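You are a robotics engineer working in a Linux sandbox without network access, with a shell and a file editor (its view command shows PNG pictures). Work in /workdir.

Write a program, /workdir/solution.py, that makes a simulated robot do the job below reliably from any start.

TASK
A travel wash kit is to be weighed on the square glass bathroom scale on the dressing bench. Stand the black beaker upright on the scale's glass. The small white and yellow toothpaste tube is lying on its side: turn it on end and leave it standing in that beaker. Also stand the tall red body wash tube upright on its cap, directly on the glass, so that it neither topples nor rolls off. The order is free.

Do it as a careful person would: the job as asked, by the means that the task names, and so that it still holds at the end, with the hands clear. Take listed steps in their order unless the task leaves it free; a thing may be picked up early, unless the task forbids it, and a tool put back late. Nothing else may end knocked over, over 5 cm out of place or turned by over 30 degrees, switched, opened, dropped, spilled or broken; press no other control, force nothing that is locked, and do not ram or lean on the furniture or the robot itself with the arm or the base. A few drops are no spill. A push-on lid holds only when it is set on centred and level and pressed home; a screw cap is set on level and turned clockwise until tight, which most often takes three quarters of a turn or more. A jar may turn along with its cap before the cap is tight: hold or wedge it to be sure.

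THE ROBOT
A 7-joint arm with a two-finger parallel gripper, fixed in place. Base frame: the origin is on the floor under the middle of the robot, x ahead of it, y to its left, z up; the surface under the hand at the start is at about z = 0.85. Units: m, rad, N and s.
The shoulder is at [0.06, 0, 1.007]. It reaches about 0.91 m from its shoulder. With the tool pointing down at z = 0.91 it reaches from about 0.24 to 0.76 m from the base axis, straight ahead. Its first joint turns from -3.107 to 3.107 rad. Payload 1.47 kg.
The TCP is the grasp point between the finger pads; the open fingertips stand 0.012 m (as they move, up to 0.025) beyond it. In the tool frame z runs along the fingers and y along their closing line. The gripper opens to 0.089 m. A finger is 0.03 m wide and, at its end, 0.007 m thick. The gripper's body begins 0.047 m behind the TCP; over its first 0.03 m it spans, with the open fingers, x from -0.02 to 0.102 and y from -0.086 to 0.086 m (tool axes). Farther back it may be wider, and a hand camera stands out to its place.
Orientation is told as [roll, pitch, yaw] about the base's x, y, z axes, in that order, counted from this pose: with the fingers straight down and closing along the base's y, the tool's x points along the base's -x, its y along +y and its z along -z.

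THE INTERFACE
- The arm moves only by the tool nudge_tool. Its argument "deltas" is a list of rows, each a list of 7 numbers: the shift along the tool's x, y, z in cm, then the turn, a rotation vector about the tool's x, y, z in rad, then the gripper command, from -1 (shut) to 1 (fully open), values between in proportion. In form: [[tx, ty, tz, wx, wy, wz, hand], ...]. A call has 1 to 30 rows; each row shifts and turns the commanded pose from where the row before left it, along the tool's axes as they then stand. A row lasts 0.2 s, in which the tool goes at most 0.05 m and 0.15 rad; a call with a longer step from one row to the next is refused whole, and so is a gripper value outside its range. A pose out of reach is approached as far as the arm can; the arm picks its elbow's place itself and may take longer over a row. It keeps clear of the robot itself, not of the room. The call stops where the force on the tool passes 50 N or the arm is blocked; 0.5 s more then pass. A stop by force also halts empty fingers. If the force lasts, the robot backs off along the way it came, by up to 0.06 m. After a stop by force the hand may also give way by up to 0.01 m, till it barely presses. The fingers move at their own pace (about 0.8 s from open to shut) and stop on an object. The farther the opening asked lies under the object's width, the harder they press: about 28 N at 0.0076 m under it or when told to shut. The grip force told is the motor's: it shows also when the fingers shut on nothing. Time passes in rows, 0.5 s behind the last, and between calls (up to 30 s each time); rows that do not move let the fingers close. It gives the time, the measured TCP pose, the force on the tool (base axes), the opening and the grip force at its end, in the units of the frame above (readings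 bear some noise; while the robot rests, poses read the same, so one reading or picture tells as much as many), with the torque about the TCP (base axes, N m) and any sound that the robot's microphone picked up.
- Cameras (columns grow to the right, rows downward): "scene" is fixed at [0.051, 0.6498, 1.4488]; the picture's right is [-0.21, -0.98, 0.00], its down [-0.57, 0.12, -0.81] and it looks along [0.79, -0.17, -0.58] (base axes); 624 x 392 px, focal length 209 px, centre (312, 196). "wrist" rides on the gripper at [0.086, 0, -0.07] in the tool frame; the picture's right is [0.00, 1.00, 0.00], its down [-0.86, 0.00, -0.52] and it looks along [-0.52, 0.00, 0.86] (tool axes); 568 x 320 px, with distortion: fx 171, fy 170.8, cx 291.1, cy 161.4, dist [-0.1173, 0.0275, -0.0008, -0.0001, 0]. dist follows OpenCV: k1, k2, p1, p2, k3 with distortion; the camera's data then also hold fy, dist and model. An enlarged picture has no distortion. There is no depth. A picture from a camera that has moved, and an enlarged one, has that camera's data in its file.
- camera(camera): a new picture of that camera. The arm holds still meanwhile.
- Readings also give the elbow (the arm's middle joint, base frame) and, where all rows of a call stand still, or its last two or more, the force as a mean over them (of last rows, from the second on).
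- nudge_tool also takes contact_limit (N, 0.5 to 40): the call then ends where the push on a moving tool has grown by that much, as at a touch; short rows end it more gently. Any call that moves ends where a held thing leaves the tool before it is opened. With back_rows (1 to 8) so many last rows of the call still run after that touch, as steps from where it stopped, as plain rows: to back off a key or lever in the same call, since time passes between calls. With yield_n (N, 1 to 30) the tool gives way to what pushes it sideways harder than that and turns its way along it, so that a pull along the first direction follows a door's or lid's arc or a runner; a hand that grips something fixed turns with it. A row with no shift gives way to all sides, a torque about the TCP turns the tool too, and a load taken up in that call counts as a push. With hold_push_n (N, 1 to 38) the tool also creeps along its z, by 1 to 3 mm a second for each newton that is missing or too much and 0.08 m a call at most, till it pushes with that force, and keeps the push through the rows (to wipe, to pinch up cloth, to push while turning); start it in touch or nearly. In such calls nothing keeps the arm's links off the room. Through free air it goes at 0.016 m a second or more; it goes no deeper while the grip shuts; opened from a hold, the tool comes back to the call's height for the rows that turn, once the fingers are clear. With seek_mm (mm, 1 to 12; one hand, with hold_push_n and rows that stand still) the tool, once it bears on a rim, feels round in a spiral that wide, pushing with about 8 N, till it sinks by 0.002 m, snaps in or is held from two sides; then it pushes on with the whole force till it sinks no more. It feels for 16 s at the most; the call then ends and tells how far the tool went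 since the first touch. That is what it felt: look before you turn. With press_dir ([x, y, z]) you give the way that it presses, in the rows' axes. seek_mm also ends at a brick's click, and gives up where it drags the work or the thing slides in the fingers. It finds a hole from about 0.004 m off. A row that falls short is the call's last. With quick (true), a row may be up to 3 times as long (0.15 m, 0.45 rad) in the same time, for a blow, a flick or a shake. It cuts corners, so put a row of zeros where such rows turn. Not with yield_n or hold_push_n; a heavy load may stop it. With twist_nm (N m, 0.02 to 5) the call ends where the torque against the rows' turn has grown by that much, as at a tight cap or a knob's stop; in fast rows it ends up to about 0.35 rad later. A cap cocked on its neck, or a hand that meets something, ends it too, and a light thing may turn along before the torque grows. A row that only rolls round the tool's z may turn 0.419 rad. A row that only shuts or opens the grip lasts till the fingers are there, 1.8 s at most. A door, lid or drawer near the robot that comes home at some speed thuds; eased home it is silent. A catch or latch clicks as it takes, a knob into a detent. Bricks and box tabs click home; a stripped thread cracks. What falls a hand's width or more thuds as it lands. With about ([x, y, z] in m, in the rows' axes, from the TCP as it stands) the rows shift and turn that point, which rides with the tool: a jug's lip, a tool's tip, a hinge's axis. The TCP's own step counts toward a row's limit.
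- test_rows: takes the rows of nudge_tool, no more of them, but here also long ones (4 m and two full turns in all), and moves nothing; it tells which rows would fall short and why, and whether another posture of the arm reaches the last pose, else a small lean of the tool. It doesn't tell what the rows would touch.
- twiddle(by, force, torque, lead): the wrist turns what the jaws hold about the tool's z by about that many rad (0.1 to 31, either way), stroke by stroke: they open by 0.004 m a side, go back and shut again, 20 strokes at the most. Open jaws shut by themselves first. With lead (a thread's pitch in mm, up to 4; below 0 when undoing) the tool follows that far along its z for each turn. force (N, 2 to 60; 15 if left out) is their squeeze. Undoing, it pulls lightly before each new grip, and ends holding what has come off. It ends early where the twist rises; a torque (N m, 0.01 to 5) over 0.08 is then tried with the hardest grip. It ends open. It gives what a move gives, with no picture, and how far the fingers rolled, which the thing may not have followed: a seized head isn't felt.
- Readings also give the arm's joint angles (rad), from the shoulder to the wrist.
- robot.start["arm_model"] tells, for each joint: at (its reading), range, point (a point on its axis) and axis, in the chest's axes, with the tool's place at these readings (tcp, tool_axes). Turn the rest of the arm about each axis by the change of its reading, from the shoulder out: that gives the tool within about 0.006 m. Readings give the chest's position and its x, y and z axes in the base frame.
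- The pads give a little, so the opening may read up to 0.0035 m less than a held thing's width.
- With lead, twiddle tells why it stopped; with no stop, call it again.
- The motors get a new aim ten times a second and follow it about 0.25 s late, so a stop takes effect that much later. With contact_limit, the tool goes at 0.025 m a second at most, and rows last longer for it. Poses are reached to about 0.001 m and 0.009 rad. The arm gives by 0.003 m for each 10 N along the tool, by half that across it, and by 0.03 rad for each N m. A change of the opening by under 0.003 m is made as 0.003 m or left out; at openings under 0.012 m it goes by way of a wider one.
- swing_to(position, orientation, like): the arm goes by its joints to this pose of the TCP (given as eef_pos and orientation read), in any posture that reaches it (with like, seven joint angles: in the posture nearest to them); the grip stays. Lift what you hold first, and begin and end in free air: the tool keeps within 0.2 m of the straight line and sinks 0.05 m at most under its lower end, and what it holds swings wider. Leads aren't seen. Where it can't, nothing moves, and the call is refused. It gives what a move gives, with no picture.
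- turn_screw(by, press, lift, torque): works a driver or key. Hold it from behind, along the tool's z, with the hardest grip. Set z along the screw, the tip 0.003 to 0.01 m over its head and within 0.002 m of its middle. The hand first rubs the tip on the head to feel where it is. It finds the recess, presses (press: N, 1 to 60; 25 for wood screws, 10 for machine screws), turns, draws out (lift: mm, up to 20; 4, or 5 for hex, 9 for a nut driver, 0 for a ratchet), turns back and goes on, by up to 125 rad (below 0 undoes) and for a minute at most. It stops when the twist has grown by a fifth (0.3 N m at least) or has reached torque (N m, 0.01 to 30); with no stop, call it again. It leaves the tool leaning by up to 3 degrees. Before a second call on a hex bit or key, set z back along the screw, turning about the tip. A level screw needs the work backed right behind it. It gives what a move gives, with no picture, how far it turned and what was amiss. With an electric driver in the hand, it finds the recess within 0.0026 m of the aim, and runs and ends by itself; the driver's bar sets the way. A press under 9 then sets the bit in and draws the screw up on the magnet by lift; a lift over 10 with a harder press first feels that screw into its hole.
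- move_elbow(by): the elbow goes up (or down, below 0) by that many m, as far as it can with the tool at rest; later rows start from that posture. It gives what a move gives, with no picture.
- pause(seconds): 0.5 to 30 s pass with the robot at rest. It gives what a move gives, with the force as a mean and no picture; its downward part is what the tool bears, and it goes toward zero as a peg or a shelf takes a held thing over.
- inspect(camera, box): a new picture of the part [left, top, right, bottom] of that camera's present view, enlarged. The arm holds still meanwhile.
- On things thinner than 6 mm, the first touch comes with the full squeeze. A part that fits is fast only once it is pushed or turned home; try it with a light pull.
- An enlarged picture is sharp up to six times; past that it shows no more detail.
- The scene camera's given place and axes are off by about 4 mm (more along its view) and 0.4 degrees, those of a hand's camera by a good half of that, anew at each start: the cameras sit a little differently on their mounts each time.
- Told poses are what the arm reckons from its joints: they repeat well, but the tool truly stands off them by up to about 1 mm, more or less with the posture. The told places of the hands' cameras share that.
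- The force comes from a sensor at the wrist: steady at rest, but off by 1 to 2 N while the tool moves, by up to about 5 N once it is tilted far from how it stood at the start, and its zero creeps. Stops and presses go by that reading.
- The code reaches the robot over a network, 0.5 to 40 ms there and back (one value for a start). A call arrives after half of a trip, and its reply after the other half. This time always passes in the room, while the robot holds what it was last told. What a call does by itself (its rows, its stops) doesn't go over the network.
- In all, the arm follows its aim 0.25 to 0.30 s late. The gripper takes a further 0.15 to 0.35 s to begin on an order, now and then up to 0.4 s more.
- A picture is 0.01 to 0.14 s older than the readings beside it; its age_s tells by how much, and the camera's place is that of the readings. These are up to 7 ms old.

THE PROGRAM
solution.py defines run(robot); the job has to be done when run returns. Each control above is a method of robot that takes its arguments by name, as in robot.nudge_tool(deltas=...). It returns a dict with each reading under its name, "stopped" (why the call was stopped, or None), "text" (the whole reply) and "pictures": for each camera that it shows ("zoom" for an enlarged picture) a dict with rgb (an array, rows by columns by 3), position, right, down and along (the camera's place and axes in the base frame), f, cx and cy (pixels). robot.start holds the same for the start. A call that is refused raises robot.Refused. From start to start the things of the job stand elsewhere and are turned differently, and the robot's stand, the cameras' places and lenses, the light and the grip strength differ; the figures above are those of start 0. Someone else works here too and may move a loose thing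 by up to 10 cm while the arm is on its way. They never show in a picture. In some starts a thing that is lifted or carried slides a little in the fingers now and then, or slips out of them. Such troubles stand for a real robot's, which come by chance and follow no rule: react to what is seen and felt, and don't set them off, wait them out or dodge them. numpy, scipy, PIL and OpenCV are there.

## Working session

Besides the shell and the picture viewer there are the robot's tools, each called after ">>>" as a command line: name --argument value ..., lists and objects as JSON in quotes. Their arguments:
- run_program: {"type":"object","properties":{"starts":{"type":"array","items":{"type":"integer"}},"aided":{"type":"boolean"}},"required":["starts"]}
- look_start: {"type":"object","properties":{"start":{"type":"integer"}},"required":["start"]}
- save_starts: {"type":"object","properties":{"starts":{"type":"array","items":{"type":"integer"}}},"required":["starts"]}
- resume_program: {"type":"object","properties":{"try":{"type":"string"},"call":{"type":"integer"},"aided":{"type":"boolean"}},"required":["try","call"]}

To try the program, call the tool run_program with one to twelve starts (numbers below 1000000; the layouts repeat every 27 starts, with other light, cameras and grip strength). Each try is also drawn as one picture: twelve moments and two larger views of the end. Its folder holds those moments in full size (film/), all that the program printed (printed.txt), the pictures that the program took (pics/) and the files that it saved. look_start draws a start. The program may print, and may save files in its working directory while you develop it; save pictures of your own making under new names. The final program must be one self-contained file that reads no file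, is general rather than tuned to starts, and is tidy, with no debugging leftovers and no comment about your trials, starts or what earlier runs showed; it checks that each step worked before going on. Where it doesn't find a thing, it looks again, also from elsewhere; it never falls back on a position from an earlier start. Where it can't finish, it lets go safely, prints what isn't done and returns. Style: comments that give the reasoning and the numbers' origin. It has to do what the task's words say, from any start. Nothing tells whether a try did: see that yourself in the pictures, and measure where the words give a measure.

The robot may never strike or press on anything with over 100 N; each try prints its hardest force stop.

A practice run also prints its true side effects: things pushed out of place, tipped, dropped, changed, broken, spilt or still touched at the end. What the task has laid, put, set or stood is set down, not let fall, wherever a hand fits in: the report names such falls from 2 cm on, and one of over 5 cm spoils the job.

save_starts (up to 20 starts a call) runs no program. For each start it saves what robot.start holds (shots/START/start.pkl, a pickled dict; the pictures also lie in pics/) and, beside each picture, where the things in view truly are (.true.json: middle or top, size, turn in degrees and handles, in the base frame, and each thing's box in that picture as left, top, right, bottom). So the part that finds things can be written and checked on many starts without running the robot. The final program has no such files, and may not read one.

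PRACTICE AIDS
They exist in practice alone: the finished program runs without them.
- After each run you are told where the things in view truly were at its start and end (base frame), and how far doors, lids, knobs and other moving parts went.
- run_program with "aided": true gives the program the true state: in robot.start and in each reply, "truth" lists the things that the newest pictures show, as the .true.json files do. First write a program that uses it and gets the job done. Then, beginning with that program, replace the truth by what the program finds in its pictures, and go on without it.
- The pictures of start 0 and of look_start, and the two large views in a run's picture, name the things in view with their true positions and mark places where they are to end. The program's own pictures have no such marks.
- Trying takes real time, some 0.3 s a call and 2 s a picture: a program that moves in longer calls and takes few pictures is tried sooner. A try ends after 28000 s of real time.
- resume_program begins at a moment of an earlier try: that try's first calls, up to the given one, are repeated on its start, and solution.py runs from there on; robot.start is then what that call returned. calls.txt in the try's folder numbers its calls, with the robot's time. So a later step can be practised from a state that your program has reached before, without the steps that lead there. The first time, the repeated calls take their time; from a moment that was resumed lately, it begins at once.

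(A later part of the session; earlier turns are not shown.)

```bash
cd /workdir && ls -la . src dev && wc -l src/*.py && cat dev/build.py && cat src/a_geometry.py src/b_arm.py
```

```text
.:
total 108
drwxr-xr-x  9 agent agent  4096 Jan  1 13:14 .
drwxr-xr-x 22 root  root   4096 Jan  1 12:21 ..
drwxr-xr-x  2 agent agent  4096 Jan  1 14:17 dev
drwxr-xr-x  2 agent agent  4096 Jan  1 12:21 pics
drwxr-xr-x  9 agent agent  4096 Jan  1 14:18 runs
drwxr-xr-x 29 agent agent  4096 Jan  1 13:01 shots
-rw-r--r--  1 agent agent 72215 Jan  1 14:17 solution.py
drwxr-xr-x  2 agent agent  4096 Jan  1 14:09 src
drwxr-xr-x  3 agent agent  4096 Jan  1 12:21 start0
drwxr-xr-x  2 agent agent  4096 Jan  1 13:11 v

dev:
total 92
drwxr-xr-x 2 agent agent 4096 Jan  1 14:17 .
drwxr-xr-x 9 agent agent 4096 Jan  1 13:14 ..
-rw-r--r-- 1 agent agent 2218 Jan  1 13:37 aided_eyes.py
-rw-r--r-- 1 agent agent  391 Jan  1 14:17 build.py
-rw-r--r-- 1 agent agent 1277 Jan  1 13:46 common.py
-rw-r--r-- 1 agent agent 2186 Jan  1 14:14 data.py
-rw-r--r-- 1 agent agent  313 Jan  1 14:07 edges.pkl
-rw-r--r-- 1 agent agent 1686 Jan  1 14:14 ev1.py
-rw-r--r-- 1 agent agent 1349 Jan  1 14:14 ev2.py
-rw-r--r-- 1 agent agent 1646 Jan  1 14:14 ev3.py
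-rw-r--r-- 1 agent agent 2095 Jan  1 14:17 logger.py
-rw-r--r-- 1 agent agent 1011 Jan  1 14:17 plan_test.py
-rw-r--r-- 1 agent agent 4117 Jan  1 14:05 shapefit.py
-rw-r--r-- 1 agent agent 2178 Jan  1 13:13 t1.py
-rw-r--r-- 1 agent agent  364 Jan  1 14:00 t2.py
-rw-r--r-- 1 agent agent  432 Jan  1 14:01 t3.py
-rw-r--r-- 1 agent agent  456 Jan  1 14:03 t4.py
-rw-r--r-- 1 agent agent 1453 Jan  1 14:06 t5.py
-rw-r--r-- 1 agent agent 2264 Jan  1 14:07 t6.py
-rw-r--r-- 1 agent agent  810 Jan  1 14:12 t7.py
-rw-r--r-- 1 agent agent 1372 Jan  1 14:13 t8.py
-rw-r--r-- 1 agent agent 1029 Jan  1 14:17 touch.py

src:
total 92
drwxr-xr-x 2 agent agent  4096 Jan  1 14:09 .
drwxr-xr-x 9 agent agent  4096 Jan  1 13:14 ..
-rw-r--r-- 1 agent agent 10277 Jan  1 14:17 a_geometry.py
-rw-r--r-- 1 agent agent  6136 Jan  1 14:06 b_arm.py
-rw-r--r-- 1 agent agent 15311 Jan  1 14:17 c_plan.py
-rw-r--r-- 1 agent agent  2387 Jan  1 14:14 d_view.py
-rw-r--r-- 1 agent agent 21474 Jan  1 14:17 e_vision.py
-rw-r--r-- 1 agent agent  4305 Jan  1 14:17 f_hand.py
-rw-r--r-- 1 agent agent  9201 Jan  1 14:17 g_job.py
  237 src/a_geometry.py
  124 src/b_arm.py
  310 src/c_plan.py
   43 src/d_view.py
  407 src/e_vision.py
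   95 src/f_hand.py
  200 src/g_job.py
 1416 total
import sys,os
os.chdir('/workdir')
mode=sys.argv[1]
rd=lambda p:open(p).read()
parts=[rd(f'src/{n}.py') for n in['a_geometry','b_arm','c_plan','d_view','e_vision','f_hand','g_job']]
if mode!='final': parts.append(rd('dev/logger.py'))
if mode not in('dev','final'): parts.append(rd(f'dev/{mode}.py'))
open('solution.py','w').write(''.join(parts))
compile(''.join(parts),'solution.py','exec')
"""Weigh a travel wash kit: beaker on the scale, toothpaste in the beaker, body wash beside it.

The program works in rounds. Each round it looks at the bench with the hand's camera, takes the
first thing that is not as it should be, plans a grasp and a set-down that the arm can reach
without touching anything else, and carries that out, looking again before it grips and before it
lets go. A thing that was moved, dropped or knocked over is simply found anew in the next round.

Poses are 4 x 4 matrices in the base frame; units are m, rad and N.
"""
from dataclasses import dataclass, field, replace
from itertools import product

import cv2
import numpy as np
from scipy.spatial.transform import Rotation

X, Y, Z = np.eye(3)
DEG = np.pi / 180


class Setback(Exception):
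    """A step did not go as planned; the job goes on with a new look."""


# --------------------------------------------------------------------------------------------
# Poses
# --------------------------------------------------------------------------------------------

def pose(rotation=np.eye(3), position=(0, 0, 0)):
    rotation, position = np.asarray(rotation), np.asarray(position)
    result = np.zeros(np.broadcast_shapes(rotation.shape[:-2], position.shape[:-1]) + (4, 4))
    result[..., :3, :3], result[..., :3, 3], result[..., 3, 3] = rotation, position, 1
    return result


def turn(axis, angle):
    """The pose that turns by an angle (or by each of many) about a unit axis."""
    cross = np.cross(np.eye(3), axis)
    angle = np.asarray(angle, float)[..., None, None]
    return pose(np.eye(3) + np.sin(angle) * cross + (1 - np.cos(angle)) * (cross @ cross))


def shift(offset):
    return pose(position=offset)


def inverse(poses):
    return np.linalg.inv(poses)


def apply(poses, points):
    """Points (n x 3) given in a pose's frame, in the frame that the pose is given in."""
    return points @ np.swapaxes(poses[..., :3, :3], -1, -2) + poses[..., None, :3, 3]


def rotation_vector(poses):
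    return Rotation.from_matrix(poses[..., :3, :3]).as_rotvec()


def apart(first, second):
    """Distance and angle between two poses."""
    step = inverse(first) @ second
    return np.linalg.norm(step[:3, 3]), np.linalg.norm(rotation_vector(step))


def unit(vectors):
    return vectors / (np.linalg.norm(vectors, axis=-1, keepdims=True) + 1e-12)


def level(angle):
    """The horizontal unit vector at this heading."""
    return np.stack([np.cos(angle), np.sin(angle), np.zeros_like(angle)], -1)


def heading(vector):
    return np.arctan2(vector[..., 1], vector[..., 0])


def box_distance(overshoot):
    """Signed distance to a box, from how far a point lies beyond each pair of its faces."""
    return np.linalg.norm(np.maximum(overshoot, 0), axis=-1) + np.minimum(overshoot.max(-1), 0)


# --------------------------------------------------------------------------------------------
# The things of the job and the room
# --------------------------------------------------------------------------------------------

BENCH_Z = 0.85              # from the task
GLASS_Z = BENCH_Z + 0.025   # the scale is 25 mm high
SCALE_HALF = 0.1375         # half the side of its glass
DISPLAY_AT = 0.099          # the display's middle, from the glass's middle along the scale's x
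DISPLAY_HALF = (0.015, 0.036)
BEAKER_FLOOR = 0.005        # thickness of the beaker's bottom


@dataclass(frozen=True)
class Kind:
    """A thing's shape: elliptic rings along its z, which rises from the middle of its foot.

    A tube's foot is its cap, and its flat crimped end runs along its x. The sizes were measured
    in enlarged pictures.
    """
    name: str
    rings: tuple        # (height, half width along x, half thickness along y)
    balance: float      # height of the centre of mass
    hold_from: float    # taken up from lying, the fingers stay above this height

    @property
    def length(self):
        return self.rings[-1][0]

    @property
    def radius(self):
        return max(ring[1] for ring in self.rings)

    @property
    def middle(self):
        return np.array([[0, 0, self.length / 2]])

    @property
    def centre(self):
        return np.array([[0, 0, self.balance]])

    def section(self, height):
        rings = np.array(self.rings)
        return np.interp(height, rings[:, 0], rings[:, 1]), np.interp(height, rings[:, 0], rings[:, 2])

    def points(self, around=12, heights=None):
        """Points on the surface, ring by ring."""
        heights = np.array([ring[0] for ring in self.rings] if heights is None else heights)[:, None]
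        angles = np.arange(around) * 2 * np.pi / around
        wide, thick = self.section(heights)
        return np.stack(np.broadcast_arrays(wide * np.cos(angles), thick * np.sin(angles), heights),
                        -1).reshape(-1, 3)


BEAKER = Kind("beaker", ((0, 0.0243, 0.0243), (0.095, 0.030, 0.030)), 0.042, 0.050)
# Standing on the beaker's floor, the toothpaste is level with the rim 0.090 m above its cap.
PASTE = Kind("toothpaste tube",
             ((0, 0.013, 0.013), (0.022, 0.0135, 0.0135), (0.134, 0.020, 0.0015)), 0.045, 0.092)
WASH = Kind("body wash tube",
            ((0, 0.0248, 0.0248), (0.025, 0.0255, 0.0255), (0.203, 0.0373, 0.001)), 0.078, 0.080)
KINDS = (BEAKER, PASTE, WASH)   # also the order of work: the tall tube comes last, out of the way


def upright(thing):
    """Whether a thing's axis is nearer to standing than to lying."""
    return thing[2, 2] > 0.7


def is_near(kind, first, second, distance):
    """Whether two poses of a thing differ by less than a distance and 10 degrees."""
    moved = np.linalg.norm(apply(first, kind.centre) - apply(second, kind.centre))
    axis = 2 if kind is BEAKER else 0       # the beaker is round
    return moved < distance and abs(first[:3, axis] @ second[:3, axis]) > np.cos(10 * DEG)


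@dataclass
class World:
    """What has been seen so far."""
    bench: np.ndarray = None    # on the bench's front edge; x runs to the wall, y to the left
    scale: np.ndarray = None    # the middle of the glass; x runs to the display
    things: dict = field(default_factory=dict)

    def without(self, kind):
        return replace(self, things={k: v for k, v in self.things.items() if k is not kind})

    def beaker_is_filled(self):
        beaker, paste = self.things.get(BEAKER), self.things.get(PASTE)
        return (beaker is not None and paste is not None and upright(beaker) and upright(paste)
                and np.linalg.norm((paste - beaker)[:2, 3]) < BEAKER.radius)

    def inside_glass(self, points):
        """How far the points lie inside the glass's outline (below 0 outside)."""
        return SCALE_HALF - np.abs(apply(inverse(self.scale), points)[..., :2]).max(-1)

    def ground(self, points):
        """Height of what a thing would rest on at these points."""
        if self.scale is None:
            return np.full(points.shape[:-1], BENCH_Z)
        return np.where(self.inside_glass(points) > 0, GLASS_Z, BENCH_Z)

    def standing(self, spots, yaws):
        """Poses of things that stand at these spots (n x 2 or more) with these headings."""
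        feet = np.column_stack([spots[:, :2], np.zeros(len(spots))])
        return shift(feet + self.ground(feet)[:, None] * Z) @ turn(Z, yaws)

    def lying(self, kind, spots, yaws):
        """Poses of a thing that lies with its centre of mass over these spots and its y up.

        Its top end has these headings, and it slopes so that the centre of mass is lowest: a tube
        rests on its cap and its crimp, or across the scale's edge.
        """
        along = np.linspace(0, kind.length, 21) - kind.balance
        centres = np.column_stack([spots[:, :2], np.zeros(len(spots))])
        least = (self.ground(centres[:, None] + along[:, None] * level(yaws)[:, None])
                 + kind.section(along + kind.balance)[1])
        slopes = np.linspace(-0.4, 0.4, 81)
        heights = np.stack([(least - slope * along).max(1) for slope in slopes], 1)
        centres[:, 2] = heights.min(1)
        return (shift(centres) @ turn(Z, yaws) @ turn(Y, -np.arctan(slopes[heights.argmin(1)]))
                @ pose(np.column_stack([Y, Z, X]), -kind.balance * X))

    def depth(self, points):
        """How far the points lie behind the bench's front edge."""
        return apply(inverse(self.bench), points)[..., 0]

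    def distance(self, points):
        """From the points to the nearest obstacle."""
        height = points[..., 2] - BENCH_Z
        if self.bench is None or self.scale is None:
            return height - WASH.length - 0.03      # the tall tube may stand anywhere
        found = [height]
        in_scale = np.abs(apply(inverse(self.scale), points))
        found.append(box_distance(np.stack(
            [in_scale[..., 0] - SCALE_HALF, in_scale[..., 1] - SCALE_HALF, points[..., 2] - GLASS_Z], -1)))
        # The front 0.29 m of the bench is working space. Behind it lie small things, then come
        # appliances, then the wall with its cabinet; a mirror and a jug stand at the two ends.
        # Each is a block of (depth from, left of the scale from, to, height), measured in pictures.
        depth, left, _ = np.moveaxis(apply(inverse(self.bench), points), -1, 0)
        left = left - (inverse(self.bench) @ self.scale)[1, 3]
        for start, right_end, left_end, top in ((0.295, -2, 2, 0.035), (0.31, 0.22, 2, 0.09),
                                                (0.46, -2, 2, 0.22), (0.62, -2, 2, 2.0),
                                                (0.29, -2, -0.58, 0.36), (0.33, 0.65, 2, 0.36)):
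            found.append(box_distance(np.stack(
                [start - depth, np.maximum(right_end - left, left - left_end), height - top], -1)))
        for kind, thing in self.things.items():
            local = apply(inverse(thing), points)
            wide, thick = kind.section(local[..., 2])
            thick = np.maximum(thick, 0.6 * wide)
            spread = np.hypot(local[..., 0], local[..., 1]) + 1e-9
            outline = spread / np.hypot(local[..., 0] / wide + 1e-9, local[..., 1] / thick)
            found.append(box_distance(np.stack(
                [spread - outline, np.abs(local[..., 2] - kind.length / 2) - kind.length / 2], -1)))
        return np.min(found, 0)


# --------------------------------------------------------------------------------------------
# The arm's geometry
# --------------------------------------------------------------------------------------------

# robot.start["arm_model"], turned back to zero readings: the joints' axes are z, y, z, y, z, y, z,
# and each lies at this offset from the one before.
LINKS = np.array([[0.06, 0, 1.007], [0, 0, 0], [0, 0, 0.293], [0.0525, 0, 0],
                  [-0.0775, 0, 0.3425], [0, 0, 0], [-0.076, 0, 0.097]])
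LAST_LINK_TO_TOOL = pose(np.diag([-1.0, -1, 1]), (0, 0, 0.1498))
SHOULDER = LINKS[0]
TOOL_DOWN = pose(np.diag([-1.0, 1, -1]))    # the pose that orientations are counted from
MAST = np.array([-0.105, 0.17])             # the upright pole on the robot's stand

# Only elbow-up postures well inside the joints' ranges are used. There the arm's own choice of
# posture stays close to the planned one. The elbow is straight at 0.4, the wrist at 0.
JOINT_LOW = np.array([-2.4, -1.2, -0.9, 0.76, -2.3, 0.35, -2.75])
JOINT_HIGH = np.array([2.4, 1.3, 0.9, 2.7, 2.3, 2.9, 2.75])

FULL_OPENING = 0.089
FINGER_HALF_WIDTH = 0.015
FINGER_THICKNESS = 0.007

# Balls that cover the links with some room to spare: (link, x, y, z in its frame, radius).
ARM_BALLS = np.array([
    [2, 0, 0, -0.10, 0.085], [3, 0, 0, 0, 0.115], [3, -0.0775, 0, 0.08, 0.09],
    [3, -0.0775, 0, 0.17, 0.075], [3, -0.0775, 0, 0.26, 0.085], [5, 0, 0, 0, 0.10],
    [5, -0.076, 0, 0, 0.07], [5, -0.076, 0, 0.06, 0.055]])


def fingertip(opening):
    """How far the fingertips stand beyond the TCP.

    They swing on 55 mm links, from 0.012 m when open to 0.025 m at the most (from the task).
    """
    sideways = 0.0355 - (FULL_OPENING - opening) / 2
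    return np.sqrt(0.055 ** 2 - sideways ** 2) - 0.030


def fingertip_corners(opening):
    return np.array([[x, y * (opening / 2 + FINGER_THICKNESS), fingertip(opening)]
                     for x in (-FINGER_HALF_WIDTH, FINGER_HALF_WIDTH) for y in (-1, 1)])


def hand_balls(opening):
    """Balls (x, y, z, radius) that cover the camera, the gripper's body and the fingers."""
    tip, side = fingertip(opening), opening / 2
    balls = [[0.088, 0, -0.072, 0.028], [0.06, 0, -0.105, 0.02], [0, 0, -0.14, 0.05]]
    for y in (-1, 1):
        balls += [[0, y * 0.02, -0.105, 0.046], [0, y * 0.03, -0.07, 0.028],
                  [0, y * (side + 0.022), tip - 0.068, 0.023],
                  [0, y * (side + 0.008), tip - 0.042, 0.017]]
        balls += [[x, y * (side + 0.004), tip - back, 0.004]
                  for x in (-0.011, 0.011) for back in (0.004, 0.018)]
    return np.array(balls)


def link_poses(joints):
    """For n postures, the poses of the seven links and of the tool (n x 8 x 4 x 4)."""
    poses, current = [], np.eye(4)
    for index in range(7):
        current = current @ shift(LINKS[index]) @ turn(Y if index % 2 else Z, joints[:, index])
        poses.append(current)
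    return np.stack(poses + [current @ LAST_LINK_TO_TOOL], 1)


def azimuth(position):
    return heading(position - SHOULDER)


def solve(targets, seeds=None):
    """Postures for n tool poses by damped least squares, and which of them are usable."""
    if seeds is None:
        seeds = np.tile([0, 0, 0, 1.7, 0, 1.3, 0], (len(targets), 1))
        seeds[:, 0] = azimuth(targets[:, :3, 3] - 0.2 * targets[:, :3, 2])
        roll = inverse(link_poses(seeds)[:, 7]) @ targets
        seeds[:, 6] = np.arctan2(roll[:, 1, 0] - roll[:, 0, 1], roll[:, 0, 0] + roll[:, 1, 1])
    joints = np.array(seeds, float)
    lever = 0.3     # weighs an error of angle against one of position
    for step in range(30):
        links = link_poses(joints)
        tool = links[:, 7]
        miss = np.hstack([targets[:, :3, 3] - tool[:, :3, 3],
                          lever * rotation_vector(targets @ inverse(tool))])
        axes = np.stack([links[:, index, :3, 1 if index % 2 else 2] for index in range(7)], 1)
        columns = np.concatenate([np.cross(axes, tool[:, None, :3, 3] - links[:, :7, :3, 3]),
                                  lever * axes], 2)
        rows = np.swapaxes(columns, 1, 2)
        # The spare freedom is spent on keeping the third joint at 0, which holds the elbow up.
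        pull = np.zeros_like(joints)
        pull[:, 2] = -0.5 * joints[:, 2] * (step < 24)
        weights = np.linalg.solve(rows @ columns + 1e-4 * np.eye(6),
                                  miss[..., None] - rows @ pull[..., None])
        change = (columns @ weights)[..., 0] + pull
        joints += change * np.minimum(1, 0.4 / (np.abs(change).max(1, keepdims=True) + 1e-9))
        joints[:, 3] = np.maximum(joints[:, 3], 0.6)
        joints[:, 6] = (joints[:, 6] + np.pi) % (2 * np.pi) - np.pi
    in_range = ((joints > JOINT_LOW) & (joints < JOINT_HIGH)).all(1)
    return joints, in_range & (np.linalg.norm(miss, axis=1) < 5e-4)


def strain(joints):
    """A cost that grows as a posture comes within 0.6 rad of the bounds."""
    room = np.minimum(joints - JOINT_LOW, JOINT_HIGH - joints)
    return (np.maximum(1 - room / 0.6, 0) ** 2).sum(-1) + 0.15 * np.abs(joints[..., 4])


def clearance(world, joints, opening, load=None):
    """For n postures, the least room round the arm, the hand and the points of what it holds."""
    links = link_poses(joints)
    hand = hand_balls(opening)
    arm = np.concatenate([apply(links[:, int(ball[0])], ball[None, 1:4]) for ball in ARM_BALLS], 1)
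    centres = np.concatenate([arm, apply(links[:, 7], hand[:, :3])], 1)
    radii = np.concatenate([ARM_BALLS[:, 4], hand[:, 3]])
    if load is not None:
        centres = np.concatenate([centres, apply(links[:, 7], load)], 1)
        radii = np.concatenate([radii, np.full(len(load), 0.006)])
    room = np.minimum(world.distance(centres), np.linalg.norm(centres[..., :2] - MAST, axis=-1) - 0.03)
    # From the wrist on, the arm could also meet its own column and shoulder.
    above = np.maximum(centres[:, 5:, 2] - SHOULDER[2], 0)
    column = np.hypot(np.linalg.norm(centres[:, 5:, :2] - SHOULDER[:2], axis=-1), above) - 0.11
    room[:, 5:] = np.minimum(room[:, 5:], column)
    return (room - radii).min(1)
```

```bash
cd /workdir && cat src/c_plan.py src/d_view.py src/f_hand.py
```

```text
# --------------------------------------------------------------------------------------------
# Planning
# --------------------------------------------------------------------------------------------

TIP_CLEARANCE = 0.001   # under the fingertips: what the arm may be off by
CARRY_Z = GLASS_Z + 0.02    # a carried thing's lowest point: clear of the scale even after a slide
STAND_OFF = 0.08        # back along the tool, from where it looks at what it is about to take


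@dataclass
class Grasp:
    tool: np.ndarray    # the tool's pose in the thing's frame
    width: float        # of the thing between the fingers
    gap: float          # the opening to come in and to leave with
    cost: float


@dataclass
class Goals:
    """Poses that a thing may be set down in."""
    poses: np.ndarray
    costs: np.ndarray
    hover: float        # how far above them it arrives
    rim: float          # the fingertips stay this far above the goal's lowest point
    final: bool         # False where it is only laid down to be taken up in a better way


@dataclass
class Plan:
    grasp: Grasp
    goals: Goals
    start: np.ndarray   # the posture at the stand-off


def standing_grasps(kind):
    """From above, leaning about the closing line as far as the reach calls for."""
    grasps = []
    for degrees in range(0, 360, 15 if kind is BEAKER else 90):
        # A tube is best pinched by its flat faces; across the crimp there is little room to spare.
        flat = kind is not BEAKER and degrees % 180 == 0
        for lean in np.array([0, 12, -12, 24, -24, 36, -36, 48]) * DEG:
            # The thing's top stays 0.015 m or more from the gripper's body.
            depth = (0.030 if flat else 0.022) - 0.012 * abs(np.sin(lean))
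            wide, thick = kind.section(kind.length - depth - (0.025 if flat else 0))
            width = 2 * (thick if flat else max(wide, kind.section(kind.length)[0]))
            tool = shift((kind.length - depth) * Z) @ turn(Z, degrees * DEG) @ turn(Y, lean) @ TOOL_DOWN
            grasps.append(Grasp(tool, width, min(width + 0.04, FULL_OPENING),
                                abs(lean) + (0 if flat or kind is BEAKER else 1.5)))
    return grasps


def overlap(kind, tool, width):
    """How far inside the pads' outline a thing is touched, on the worse of its two sides."""
    heights = np.linspace(0, kind.length, 100)
    halves = np.column_stack(kind.section(heights))
    outermost = halves * unit(halves * tool[:2, 1])
    depths = []
    for side in (-1, 1):
        x, _, z = apply(inverse(tool), np.column_stack([side * outermost, heights])).T
        depths.append(np.minimum(fingertip(width) - z, FINGER_HALF_WIDTH - np.abs(x)).max())
    return min(depths)


def lying_grasps(kind, thing, world, to_stand):
    """Across a lying thing, whose y points up.

    To stand it up, the tool takes its top end and points towards its foot by some 35 degrees:
    after the quarter turn it then points down by as much. To lay it elsewhere, any lean will do.
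    """
    if to_stand:
        leans, places = (35, 45, 25, 15), (kind.hold_from,)
    else:
        leans, places = (0, 15, -15, 30, -30, 45, -45), kind.balance + np.array([-0.015, -0.035, 0.01, 0.035])
    grasps = []
    for lowest in places:
        width = 2 * kind.section(lowest + 0.03)[0]
        gap = min(width + 0.024, FULL_OPENING)
        for camera_side, lean, roll in product((-1, 1), np.array(leans) * DEG, np.array([0, 1, -1, 2, -2]) * 8 * DEG):
            tool = turn(Z, roll) @ turn(X, lean) @ pose(np.column_stack([camera_side * Z, -camera_side * X, -Y]))
            out = turn(Z, roll)[:3, 1]
            shut = apply(tool, fingertip_corners(width))
            # The fingertips reach 0.02 m past the axis, or as far as the ground allows.
            tool = shift((lowest - shut[:, 2].min()) * Z - ((shut @ out).min() + 0.02) * out) @ tool
            corners = apply(thing @ tool, np.vstack([fingertip_corners(w) for w in (width, gap)]))
            short = max((world.ground(corners) + TIP_CLEARANCE - corners[:, 2]).max(), 0)
            tool = shift(short / (thing[2, :3] @ out) * out) @ tool
            inside = overlap(kind, tool, width)
            if inside > 0.0012:
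                cost = abs(lean - 35 * DEG) if to_stand else abs(lean) + 20 * abs(lowest - places[0])
                grasps.append(Grasp(tool, width, gap, cost + 4 * abs(roll) + 100 * max(0.008 - inside, 0)))
    return grasps


def glass_goals(kind, world):
    """Upright on the glass, off the display and a hand's width from the other thing."""
    steps = np.arange(-3, 4) * 0.025
    local = np.array([[x, y, 0] for x in steps for y in steps])
    off_display = box_distance(np.abs(local[:, :2] - (DISPLAY_AT, 0)) - DISPLAY_HALF) > 0.04
    spots = apply(world.scale, local[off_display])
    # The beaker belongs on the right half and the tall tube on the left, 0.13 m apart, or the
    # other way round if that is where the tube comes from: then neither path crosses the other.
    left = world.bench[:3, 1]
    if WASH in world.things and (world.things[WASH][:3, 3] - world.scale[:3, 3]) @ left < -0.02:
        left = -left
    wished = world.scale[:3, 3] + 0.065 * left * (1 if kind is WASH else -1)
    costs = 10 * np.linalg.norm(spots - wished, axis=1)
    costs += 20 * np.maximum(0.09 - world.depth(spots), 0)      # the glass may overhang the bench
    other = world.things.get(WASH if kind is BEAKER else BEAKER)
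    if other is not None and upright(other):
        costs += 40 * np.maximum(0.125 - np.linalg.norm((spots - other[:3, 3])[:, :2], axis=1), 0)
    body = spots[:, None] + kind.points() + 0.03 * Z
    costs[world.without(kind).distance(body).min(1) < 0.02] = np.inf
    best = [index for index in np.argsort(costs)[:8] if np.isfinite(costs[index])]
    return Goals(*spun(spots[best], costs[best]), CARRY_Z - GLASS_Z, 0, True)


def beaker_goals(world):
    """On the beaker's floor, arriving 0.02 m above its rim."""
    spot = world.things[BEAKER][:3, 3] + BEAKER_FLOOR * Z
    rim = BEAKER.length - BEAKER_FLOOR
    return Goals(*spun(spot[None], np.zeros(1)), rim + 0.02, rim + 0.001, True)


def spun(spots, costs):
    """Upright poses at these spots, in steps of 15 degrees about the vertical, and their costs."""
    turns = turn(Z, np.arange(24) * 15 * DEG)
    return (shift(spots)[:, None] @ turns).reshape(-1, 4, 4), np.repeat(costs, len(turns))


def with_yaws(spots, yaws):
    """Rows of (x, y, yaw) for each of these spots with each of these yaws."""
    return np.column_stack([np.repeat(spots[:, :2], len(yaws), 0), np.tile(yaws, len(spots))])


def laying_goals(kind, world):
    """Lying on a free part of the bench or the glass, with the top end towards the robot."""
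    middle = (inverse(world.bench) @ world.scale)[1, 3]
    local = [[depth, middle + left, 0] for depth in (0.11, 0.15, 0.19)
             for left in np.arange(-12, 13) * 0.04]
    values = with_yaws(apply(world.bench, np.array(local)), np.arange(24) * 15 * DEG)
    poses = world.lying(kind, values, values[:, 2])
    # The thing, with 0.03 m round it for the fingers, lies all on one level and clear of the rest.
    outline = np.array([[x, 0, z] for x in np.array([-1, 0, 1]) * (kind.radius + 0.03)
                        for z in np.linspace(-0.02, kind.length + 0.03, 7)])
    points = apply(poses, outline)
    ground = world.ground(points)
    points[..., 2] = ground + 0.03
    free = ((np.ptp(ground, axis=1) == 0) & (world.depth(points).min(1) > 0.02)
            & (world.without(kind).distance(points).min(1) > 0.012))
    # It is stood up most easily when it lies askew to the arm, its top end some 0.55 m out.
    top = apply(poses, 2 * kind.middle)[:, 0]
    outward = np.sum(poses[:, :3, 2] * level(azimuth(top)), 1)
    reach = np.linalg.norm((top - SHOULDER)[:, :2], axis=1)
    costs = (1.5 * np.abs(outward + 0.7) + 5 * np.abs(reach - 0.55)
             + 2 * np.linalg.norm(top - world.things[kind][:3, 3], axis=1))
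    best = [index for index in np.argsort(costs) if free[index] and outward[index] < 0.3][:150]
    return Goals(poses[best], costs[best], 0.025, 0, False)


def reachable(world, tools, opening, seeds=None):
    """Postures for these tool poses, and their costs: infinite where they can't be had."""
    joints, usable = solve(tools, seeds)
    usable &= clearance(world, joints, opening) > 0
    return joints, np.where(usable, strain(joints), np.inf)


def lift_of(kind, thing):
    """How far a thing is first raised straight up."""
    return max(CARRY_Z - apply(thing, kind.points())[:, 2].min(), 0.012)


def carry_path(world, kind, held, start, end, opening):
    """Tool poses from one posture to another with a thing held, and a cost; None if blocked.

    The tool turns as the joints would turn it, which keeps the wrist inside its range. The thing
    goes straight over the bench and as low as the way allows, so that a slip is a short fall.
    """
    part = np.linspace(0, 1, 25)
    seeds = start + part[:, None] * (end - start)
    tools = link_poses(seeds)[:, 7]
    load = apply(held, kind.points(heights=np.linspace(0, kind.length, 6)))
    middle = apply(tools @ held, kind.middle)[:, 0]
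    lowest = apply(tools, load)[..., 2].min(1)
    track = middle[0] + part[:, None] * (middle[-1] - middle[0])
    away = np.minimum(1, np.minimum(part, 1 - part) / 0.17)
    span = np.linalg.norm((middle[-1] - middle[0])[:2])
    inward = np.clip(0.12 - world.depth(track), 0, 0.3 * span) * away   # away from the bench's edge
    track += inward[:, None] * world.bench[:3, 0]
    for extra, climb in ((0, 0.85), (0, 0.5), (0.025, 0.5), (0.06, 0.3), (0.11, 0.17), (0.2, 0.17)):
        height = lowest[0] + (lowest[-1] - lowest[0]) * np.minimum(part / climb, 1) + extra * away
        track[:, 2] = middle[:, 2] + height - lowest
        path = shift(track - middle) @ tools
        joints, usable = solve(path, seeds)
        smooth = np.abs(np.diff(joints, axis=0)).max() < 0.4
        if usable[1:].all() and smooth and clearance(world, joints, opening, load)[1:].min() > 0:
            return path, 8 * extra + 0.1 * np.abs(end - start).sum()
    return None


def fingertip_room(kind, grasp, held, goal_poses, rim):
    """How far the tool may go on below where the thing should touch down."""
    corners = apply(goal_poses @ inverse(held), fingertip_corners(grasp.width))
    bottom = apply(goal_poses, kind.points())[..., 2].min(-1)
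    return corners[..., 2].min(-1) - (bottom + rim + TIP_CLEARANCE)


def setting_tools(kind, grasp, held, goal_poses, rim):
    """The tool's poses for these goals, raised if the fingertips would come too low."""
    short = np.maximum(-fingertip_room(kind, grasp, held, goal_poses, rim), 0)
    return shift(short[..., None] * Z) @ goal_poses @ inverse(held)


def plan_set_down(world, kind, grasp, held, start, goals, tries=4):
    """The best (cost, carry path, goal) for a held thing from this posture on, or None."""
    if not len(goals.poses):
        return None
    tools = setting_tools(kind, grasp, held, goals.poses, goals.rim)
    _, costs = reachable(world, tools, grasp.gap)
    good = np.flatnonzero(np.isfinite(costs))
    if not len(good):
        return None
    above, cost_above = reachable(world, shift(goals.hover * Z) @ tools[good], grasp.width)
    _, cost_leaving = reachable(world, leaving(tools[good]), grasp.gap, above)
    costs = goals.costs[good] + (costs[good] + cost_above + cost_leaving) / 2
    order = np.argsort(costs + 0.1 * np.abs(above - start).sum(1))
    options = []
    for index in order[:tries]:
        if np.isfinite(costs[index]):
            carry = carry_path(world, kind, held, start, above[index], grasp.width)
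            if carry is not None:
                options.append((costs[index] + carry[1], carry[0], goals.poses[good[index]]))
                if carry[1] < 0.6:
                    break
    return min(options, key=lambda option: option[0], default=None)


def leaving(tools):
    """Where the hand draws back to, until the fingertips are clear of what they held."""
    return tools @ shift(-0.075 * Z)


def plan_with(world, kind, grasps, goals):
    """The cheapest grasp that can be reached and from which one of the goals can be reached."""
    if not grasps:
        return None
    thing, rest = world.things[kind], world.without(kind)
    tools = thing @ np.array([grasp.tool for grasp in grasps])
    gap = max(grasp.gap for grasp in grasps)
    at, cost_at = reachable(rest, tools, gap)
    before, cost_before = reachable(rest, tools @ shift(-STAND_OFF * Z), gap, at)
    lifted, cost_lifted = reachable(rest, shift(lift_of(kind, thing) * Z) @ tools, gap, at)
    costs = np.array([grasp.cost for grasp in grasps]) + (cost_at + cost_before + cost_lifted) / 2
    best, best_cost, found = None, np.inf, 0
    for index in np.argsort(costs)[:16]:
        if costs[index] >= best_cost or found == 3:
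            break
        grasp = grasps[index]
        option = plan_set_down(rest, kind, grasp, inverse(grasp.tool), lifted[index], goals)
        if option is not None:
            found += 1
            if costs[index] + option[0] < best_cost:
                best, best_cost = Plan(grasp, goals, before[index]), costs[index] + option[0]
    return best


def plan_move(world, kind):
    """How to bring a thing to its place or, failing that, to where it can be taken up better."""
    thing = world.things[kind]
    goals = beaker_goals(world) if kind is PASTE else glass_goals(kind, world)
    if upright(thing):
        plan = plan_with(world, kind, standing_grasps(kind), goals)
    else:
        plan = (plan_with(world, kind, lying_grasps(kind, thing, world, True), goals)
                or plan_with(world, kind, lying_grasps(kind, thing, world, False),
                             laying_goals(kind, world)))
    if plan is None:
        raise Setback(f"no clear way to move the {kind.name}")
    return plan


def plan_travel(world, start, end, opening):
    """Postures that take the empty hand from one posture to another without a touch."""
    def raised(joints, angle):
        return joints - angle * np.eye(7)[1]

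    def folded(joints):
        return np.array([joints[0], -0.3, 0, 1.5, 0, 1.7, joints[6]])

    routes = [[]] + [[raised(start, first), raised(end, second)]
                     for first, second in ((0, 0.25), (0.25, 0), (0.25, 0.25), (0.5, 0.5))]
    routes += [[raised(start, angle), folded(start), folded(end), raised(end, angle)]
               for angle in (0, 0.25)]
    best, best_room = None, 0
    for route in routes:
        stops = [start] + route + [end]
        joints = np.vstack([np.linspace(a, b, 30) for a, b in zip(stops, stops[1:])])
        # 0.04 m of room is wanted; less only close to the two ends, where the hand is near its work.
        tcp = link_poses(joints)[:, 7, :3, 3]
        from_ends = np.minimum(*(np.linalg.norm(tcp - tcp[index], axis=1) for index in (0, -1)))
        room = clearance(world, joints, opening)
        room += np.maximum(0.04 - min(room[0], room[-1]) - 0.3 * from_ends, 0)
        if room.min() > best_room:
            best, best_room = stops, room.min()
        if best_room > 0.038:
            break
    if best is None or best_room < 0.015:
        raise Setback("no clear way for the arm")
    return best


# --------------------------------------------------------------------------------------------
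# Pictures
# --------------------------------------------------------------------------------------------

class View:
    """A picture from the hand's camera, with the hand's pose and opening at the time."""

    def __init__(self, picture, tool, opening, error=(0, 0, 0)):
        self.rgb = np.asarray(picture["rgb"])
        self.size = np.array(self.rgb.shape[1::-1])
        self.position = picture["position"] + tool[:3, :3] @ error
        self.axes = np.array([picture["right"], picture["down"], picture["along"]], float)
        self.focal = np.array([picture["f"], picture.get("fy", picture["f"])], float)
        self.centre = np.array([picture["cx"], picture["cy"]], float)
        self.distortion = np.array(picture.get("dist", np.zeros(5)), float)
        self.tool, self.opening = tool, opening

    def project(self, points):
        """Pixels of these points; what lies behind or far beside the camera lands well outside."""
        local = (points - self.position) @ self.axes.T
        flat = local[..., :2] / np.maximum(local[..., 2:], 1e-3)
        flat = flat * np.minimum(1, 4 / (np.linalg.norm(flat, axis=-1, keepdims=True) + 1e-9))
        k1, k2, p1, p2, k3 = self.distortion
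        x, y = flat[..., 0], flat[..., 1]
        r2 = x * x + y * y
        radial = 1 + r2 * (k1 + r2 * (k2 + r2 * k3))
        bent = np.stack([x * radial + 2 * p1 * x * y + p2 * (r2 + 2 * x * x),
                         y * radial + p1 * (r2 + 2 * y * y) + 2 * p2 * x * y], -1)
        return bent * self.focal + self.centre

    def contains(self, pixels, border=1):
        return ((pixels >= border) & (pixels <= self.size - 1 - border)).all(-1)

    def box_round(self, points, margin):
        """The part of the picture that shows these points with a margin (m), or None."""
        corners = np.array([[x, y, z] for x in (-1, 1) for y in (-1, 1) for z in (-1, 1)]) * margin * 0.75
        pixels = self.project((points[:, None] + corners).reshape(-1, 3))
        middle = (pixels.min(0) + pixels.max(0)) / 2
        half = np.maximum(np.ptp(pixels, axis=0) / 2, self.size / 12)   # six times at the most
        low, high = np.maximum(middle - half, 0), np.minimum(middle + half, self.size)
        return [int(v) for v in (*low, *high)] if (high - low > 20).all() else None


# --------------------------------------------------------------------------------------------
# Driving the robot
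# --------------------------------------------------------------------------------------------

SHUT = 0.0
# Metres a row (0.2 s): on the way, close to things, and feeling for a touch.
GENTLE, CAREFUL, CREEP = 0.015, 0.005, 0.0012


class Hand:
    """The robot's controls in terms of poses, and its latest readings."""

    def __init__(self, robot):
        self.robot = robot
        self.reading = robot.start
        self.asked_opening = FULL_OPENING
        self.camera_error = np.zeros(3)
        self.lens = View(robot.start["pictures"]["wrist"], self.tool, self.opening)

    @property
    def tool(self):
        rotation = Rotation.from_euler("xyz", self.reading["orientation"]).as_matrix()
        return pose(rotation, self.reading["eef_pos"]) @ TOOL_DOWN

    @property
    def joints(self):
        return np.array(self.reading["joint angles"], float)

    @property
    def opening(self):
        return float(self.reading["opening"])

    @property
    def is_holding(self):
        """Told to shut, the fingers stay apart; the thinnest hold, on the body wash, is 0.008 m."""
        return self.asked_opening == SHUT and self.opening > 0.005

    def rows(self, rows, **limits):
        """Runs rows of six numbers at the present grip; gives the reason if they were stopped."""
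        grip = float(np.clip(2 * self.asked_opening / FULL_OPENING - 1, -1, 1))
        for first in range(0, len(rows), 30):
            deltas = [[*map(float, row), grip] for row in rows[first:first + 30]]
            self.reading = self.robot.nudge_tool(deltas=deltas, **limits)
            if self.reading["stopped"]:
                return self.reading["stopped"]
        return None

    def set_opening(self, opening):
        if abs(opening - self.asked_opening) > 0.002:
            self.asked_opening = opening
            self.rows(np.zeros((1, 6)))

    def glide(self, path, pace, **limits):
        """Moves the tool through these poses in straight lines; gives the reason of a stop."""
        rows, here = [], self.tool
        for target in path:
            distance, angle = apart(here, target)
            count = int(max(distance / pace, angle / (0.02 + 4 * pace))) + 1
            spin = rotation_vector(inverse(here) @ target) / count
            advance = (target[:3, 3] - here[:3, 3]) / count
            for _ in range(count):
                rows.append([*(100 * here[:3, :3].T @ advance), *spin])
                here = shift(advance) @ here @ pose(Rotation.from_rotvec(spin).as_matrix())
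        return self.rows(rows, **limits)

    def swing(self, joints):
        """Goes to a posture, in legs short enough for the arm to keep to the checked line."""
        start = self.joints
        legs = int((np.abs(joints - start) / (0.8, 0.6, 0.8, 0.9, 1.2, 1.2, 2.5)).max()) + 1
        for stop in np.linspace(start, joints, legs + 1)[1:]:
            tool = link_poses(stop[None])[0, 7]
            orientation = Rotation.from_matrix((tool @ TOOL_DOWN)[:3, :3]).as_euler("xyz")
            try:
                self.reading = self.robot.swing_to(position=tool[:3, 3].tolist(),
                                                   orientation=orientation.tolist(), like=stop.tolist())
            except self.robot.Refused as refusal:
                raise Setback(f"the arm refused a swing: {refusal}") from refusal
            if self.reading["stopped"]:
                raise Setback(f"a swing was stopped: {self.reading['stopped']}")

    def look(self):
        picture = self.robot.camera(camera="wrist")["pictures"]["wrist"]
        self.lens = View(picture, self.tool, self.opening, self.camera_error)
        return self.lens

    def look_closely(self, points, margin):
        """An enlarged picture of these points; the whole picture if they are out of view."""
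        # The camera rides on the tool, so its last picture tells where they will appear.
        box = self.lens.box_round(apply(self.lens.tool @ inverse(self.tool), points), margin)
        if box is None:
            return self.look()
        picture = self.robot.inspect(camera="wrist", box=box)["pictures"]["zoom"]
        return View(picture, self.tool, self.opening, self.camera_error)
```

```bash
cd /workdir && cat src/g_job.py && cat dev/logger.py
```

```text
# --------------------------------------------------------------------------------------------
# The job
# --------------------------------------------------------------------------------------------

SETBACKS = 7        # for each thing, before it is given up
TOUCH = 4.0         # N; the force reading wanders by up to 2 N while the tool moves


def lookout(direction, reach=0.45, height=1.27):
    """A posture from which the camera sees the working space over some 90 degrees."""
    position = SHOULDER * (1, 1, 0) + reach * level(direction) + height * Z
    tool = shift(position) @ turn(Z, direction + np.pi) @ turn(Y, 15 * DEG) @ TOOL_DOWN
    return solve(tool[None])[0][0]


class Job:
    def __init__(self, robot):
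        self.hand = Hand(robot)
        self.world = World()
        self.eyes = Eyes(self.hand, self.world)
        self.setbacks = dict.fromkeys(KINDS, 0)
        self.trail = []     # the tool's poses since it took hold of a thing

    def travel(self, joints):
        for stop in plan_travel(self.world, self.hand.joints, joints, self.hand.opening)[1:]:
            self.hand.swing(stop)

    def glide(self, target, pace):
        stopped = self.hand.glide([target], pace)
        if stopped:
            raise Setback(f"the hand was stopped: {stopped}")

    # ---- looking ----

    def lookouts(self):
        """Postures to look from, the most useful first; it goes by what has been seen meanwhile."""
        world = self.world
        for direction in (0.4, 1.0, -0.2, 1.6, -0.8):
            if world.scale is None:
                yield lookout(direction)
        if world.scale is None:
            return
        # Along the bench from the scale. After a setback it begins elsewhere, for another view.
        offsets = np.roll([0, 0.25, -0.25, 0.5, -0.5], -(sum(self.setbacks.values()) % 3))
        for reach, height in ((0.45, 1.27), (0.36, 1.36)):
            for offset in offsets:
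                yield lookout(azimuth(world.scale[:3, 3] + offset * world.bench[:3, 1]), reach, height)

    def survey(self):
        """Looks from one place after another until the scale and the three things are found."""
        self.hand.set_opening(FULL_OPENING)
        missing = {"scale", *KINDS}
        for joints in self.lookouts():
            try:
                self.travel(joints)
            except Setback as setback:
                print(f"Passing over a lookout: {setback}.")
                continue
            missing -= self.eyes.search(missing)
            if not missing:
                break
        for kind in missing:
            self.world.things.pop(kind, None)

    def is_done(self, kind):
        thing = self.world.things.get(kind)
        if thing is None or not upright(thing):
            return False
        if kind is PASTE:
            return self.is_done(BEAKER) and self.world.beaker_is_filled()
        # The whole foot is on the glass, with 0.01 m to spare.
        return self.world.inside_glass(thing[None, :3, 3])[0] > kind.rings[0][1] + 0.01

    # ---- moving one thing ----

    def close_in(self, kind):
        """Brings the open fingers round a thing, following it if it has been moved."""
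        for _ in range(3):
            plan = plan_move(self.world, kind)
            self.hand.set_opening(plan.grasp.gap)
            self.travel(plan.start)
            thing = self.eyes.recheck(kind)
            if thing is not None:
                near = is_near(kind, thing, self.world.things[kind], 0.015)
                self.world.things[kind] = thing
                if not near:
                    continue
                tool = thing @ plan.grasp.tool
                self.glide(tool @ shift(-STAND_OFF * Z), GENTLE)
                stopped = self.hand.glide([tool], CAREFUL, contact_limit=TOUCH + 2)
                between = None if stopped else self.eyes.recheck(kind)
                if between is not None and is_near(kind, between, thing, 0.01):
                    return plan
                self.glide(tool @ shift(-STAND_OFF * Z), GENTLE)
            print(f"The {kind.name} is not where it was; looking again.")
            if not self.eyes.search({kind}):
                break
        raise Setback(f"could not get the fingers round the {kind.name}")

    def carry(self, kind, path, pace, **limits):
        """Moves with a thing held; tells whether it touched, where a contact limit is given."""
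        stopped = self.hand.glide(path, pace, **limits)
        reached = np.argmin([apart(tool, self.hand.tool)[0] for tool in path]) if stopped else len(path)
        self.trail += list(path[:reached])
        if not self.hand.is_holding:
            raise Setback(f"the {kind.name} has slipped out of the fingers")
        if stopped and not limits:
            raise Setback(f"the hand was stopped with the {kind.name}: {stopped}")
        return bool(stopped)

    def bring(self, kind, plan, lift):
        """Takes a gripped thing to one of its goals until it rests there; gives that goal."""
        grasp, goals, world = plan.grasp, plan.goals, self.world
        self.carry(kind, [shift(lift * Z) @ self.hand.tool], CAREFUL)
        held = self.eyes.in_hand(kind, inverse(grasp.tool))
        option = plan_set_down(world, kind, grasp, held, self.hand.joints, goals, tries=12)
        if option is None:
            raise Setback(f"no clear way on with the {kind.name}")
        _, path, goal = option
        self.carry(kind, path[1:], GENTLE)
        held = self.eyes.in_hand(kind, held)
        if goals.final and kind is PASTE:
            beaker = self.eyes.recheck(BEAKER)
            if beaker is None:
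                raise Setback("the beaker is not where it was")
            goal = pose(goal[:3, :3], beaker[:3, 3] + BEAKER_FLOOR * Z)
        elif goals.final and not self.eyes.scale_unmoved():
            raise Setback("the scale is not where it was")
        tool = setting_tools(kind, grasp, held, goal, goals.rim)
        self.carry(kind, [shift(goals.hover * Z) @ tool], CAREFUL)
        # Down until it touches: 0.01 m beyond where it should, unless the fingertips are then
        # as low as they may go.
        beyond = np.clip(fingertip_room(kind, grasp, held, goal, goals.rim), 0, 0.01)
        touched = (self.carry(kind, [shift(0.007 * Z) @ tool], CAREFUL, contact_limit=TOUCH)
                   or self.carry(kind, [shift(-beyond * Z) @ tool], CREEP, contact_limit=TOUCH))
        if self.hand.tool[2, 3] > tool[2, 3] + 0.03 or (beyond == 0.01 and not touched):
            raise Setback(f"the {kind.name} did not come to rest where it should")
        return goal

    def put_back(self):
        """Takes a held thing back the way it came and lowers it until it rests."""
        grip, *way = self.trail
        if way and not self.hand.glide(way[::-1], GENTLE) and self.hand.is_holding:
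            self.hand.glide([grip], CAREFUL, contact_limit=TOUCH)
        elif way and self.hand.is_holding:
            self.hand.glide([shift(-0.2 * Z) @ self.hand.tool], CAREFUL, contact_limit=TOUCH)

    def move(self, kind):
        plan = self.close_in(kind)
        thing = self.world.things.pop(kind)
        self.trail = [self.hand.tool]
        try:
            self.hand.set_opening(SHUT)
            if not self.hand.is_holding:
                raise Setback(f"the fingers shut beside the {kind.name}")
            thing = self.bring(kind, plan, lift_of(kind, thing))
        except Setback:
            if self.hand.is_holding:
                self.put_back()
            raise
        finally:
            # What has slipped out may stand right under the fingers: they rise before they open.
            if not self.hand.is_holding:
                self.hand.glide([shift(0.05 * Z) @ self.hand.tool], GENTLE)
            self.hand.set_opening(plan.grasp.gap)
            self.hand.glide([leaving(self.hand.tool)], GENTLE)
            self.world.things[kind], self.eyes.load = thing, []

    # ---- the whole ----

    def next_kind(self):
        """The first thing still to do; after two setbacks the others get their turn before it."""
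        ready = [kind for kind in KINDS
                 if kind in self.world.things and not self.is_done(kind) and self.setbacks[kind] < SETBACKS
                 and (kind is not PASTE or self.is_done(BEAKER))]
        return min(ready, key=lambda kind: self.setbacks[kind] // 3, default=None)

    def run(self):
        self.survey()
        for _ in range(len(KINDS) * SETBACKS):
            kind = self.next_kind()
            if kind is None:
                break
            try:
                self.move(kind)
            except Setback as setback:
                print(f"Setback: {setback}.")
                self.setbacks[kind] += 1
            self.survey()
        for kind in KINDS:
            place = "in the beaker on the scale" if kind is PASTE else "on the scale's glass"
            if self.is_done(kind):
                print(f"Done: the {kind.name} stands {place}.")
            else:
                reason = "" if kind in self.world.things else "; it was not found"
                print(f"NOT done: the {kind.name} does not stand {place}{reason}.")


def run(robot):
    Job(robot).run()


# ---- development only ----
import pickle as _pk, time as _time, traceback as _tb
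_run=run
class _Log:
    def __init__(s,r):
        s.r=r;s.start=r.start;s.Refused=r.Refused;s.log=[];s.tag='start';s.n=0;s.notes=[]
        s.note('start',{},r.start)
    def note(s,name,kw,rep):
        d={k:v for k,v in rep.items() if k not in('pictures','truth')}
        d['pictures']={c:{k:(cv2.imencode('.png',v)[1] if k=='rgb' else v) for k,v in p.items()} for c,p in rep.get('pictures',{}).items() if name!='nudge_tool'}
        d['truth']={t['name']:t for t in rep.get('truth',[]) or []}
        s.log.append((name,s.tag,kw,d))
        for line in rep.get('text','').split('\n'):
            if any(w in line for w in('leant','sound','heard','short','stopped')) and 'as much as was asked' not in line: print('  [%d] %s'%(s.n,line[:90]))
    def __getattr__(s,name):
        def call(**kw):
            s.n+=1
            rep=getattr(s.r,name)(**kw);s.note(name,kw,rep);return rep
        return call
def _wrap(cls,name,L):
    f=getattr(cls,name)
    def g(self,*a,**k):
        old=L.tag;kind=[x for x in a if isinstance(x,Kind)]
        if cls is Eyes: L.tag=name+(' '+kind[0].name if kind else '')
        try: r=f(self,*a,**k)
        finally: tag=L.tag;L.tag=old
        if name=='fit': L.notes.append((L.n,'fit',tag,(r.pose,r.edges,r.colour,r.seen)))
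        elif name in('find','in_beaker','recheck','in_hand','scale_unmoved'): L.notes.append((L.n,name,tag,r))
        elif name=='search': L.notes.append((L.n,name,tag,(self.world.bench,self.world.scale,sorted(getattr(x,'name',x) for x in r))))
        return r
    setattr(cls,name,g)
def run(robot):
    np.set_printoptions(precision=3,suppress=True,linewidth=160)
    L=_Log(robot);t0=_time.time()
    for n in('search','find','in_beaker','recheck','in_hand','scale_unmoved'): _wrap(Eyes,n,L)
    _wrap(Sight,'fit',L)
    try: globals().get('_special',_run)(L)
    except Exception: print(_tb.format_exc()[-600:])
    _pk.dump(L.log,open('log.pkl','wb'));_pk.dump(L.notes,open('notes.pkl','wb'))
    print('real %.0fs'%(_time.time()-t0))
```

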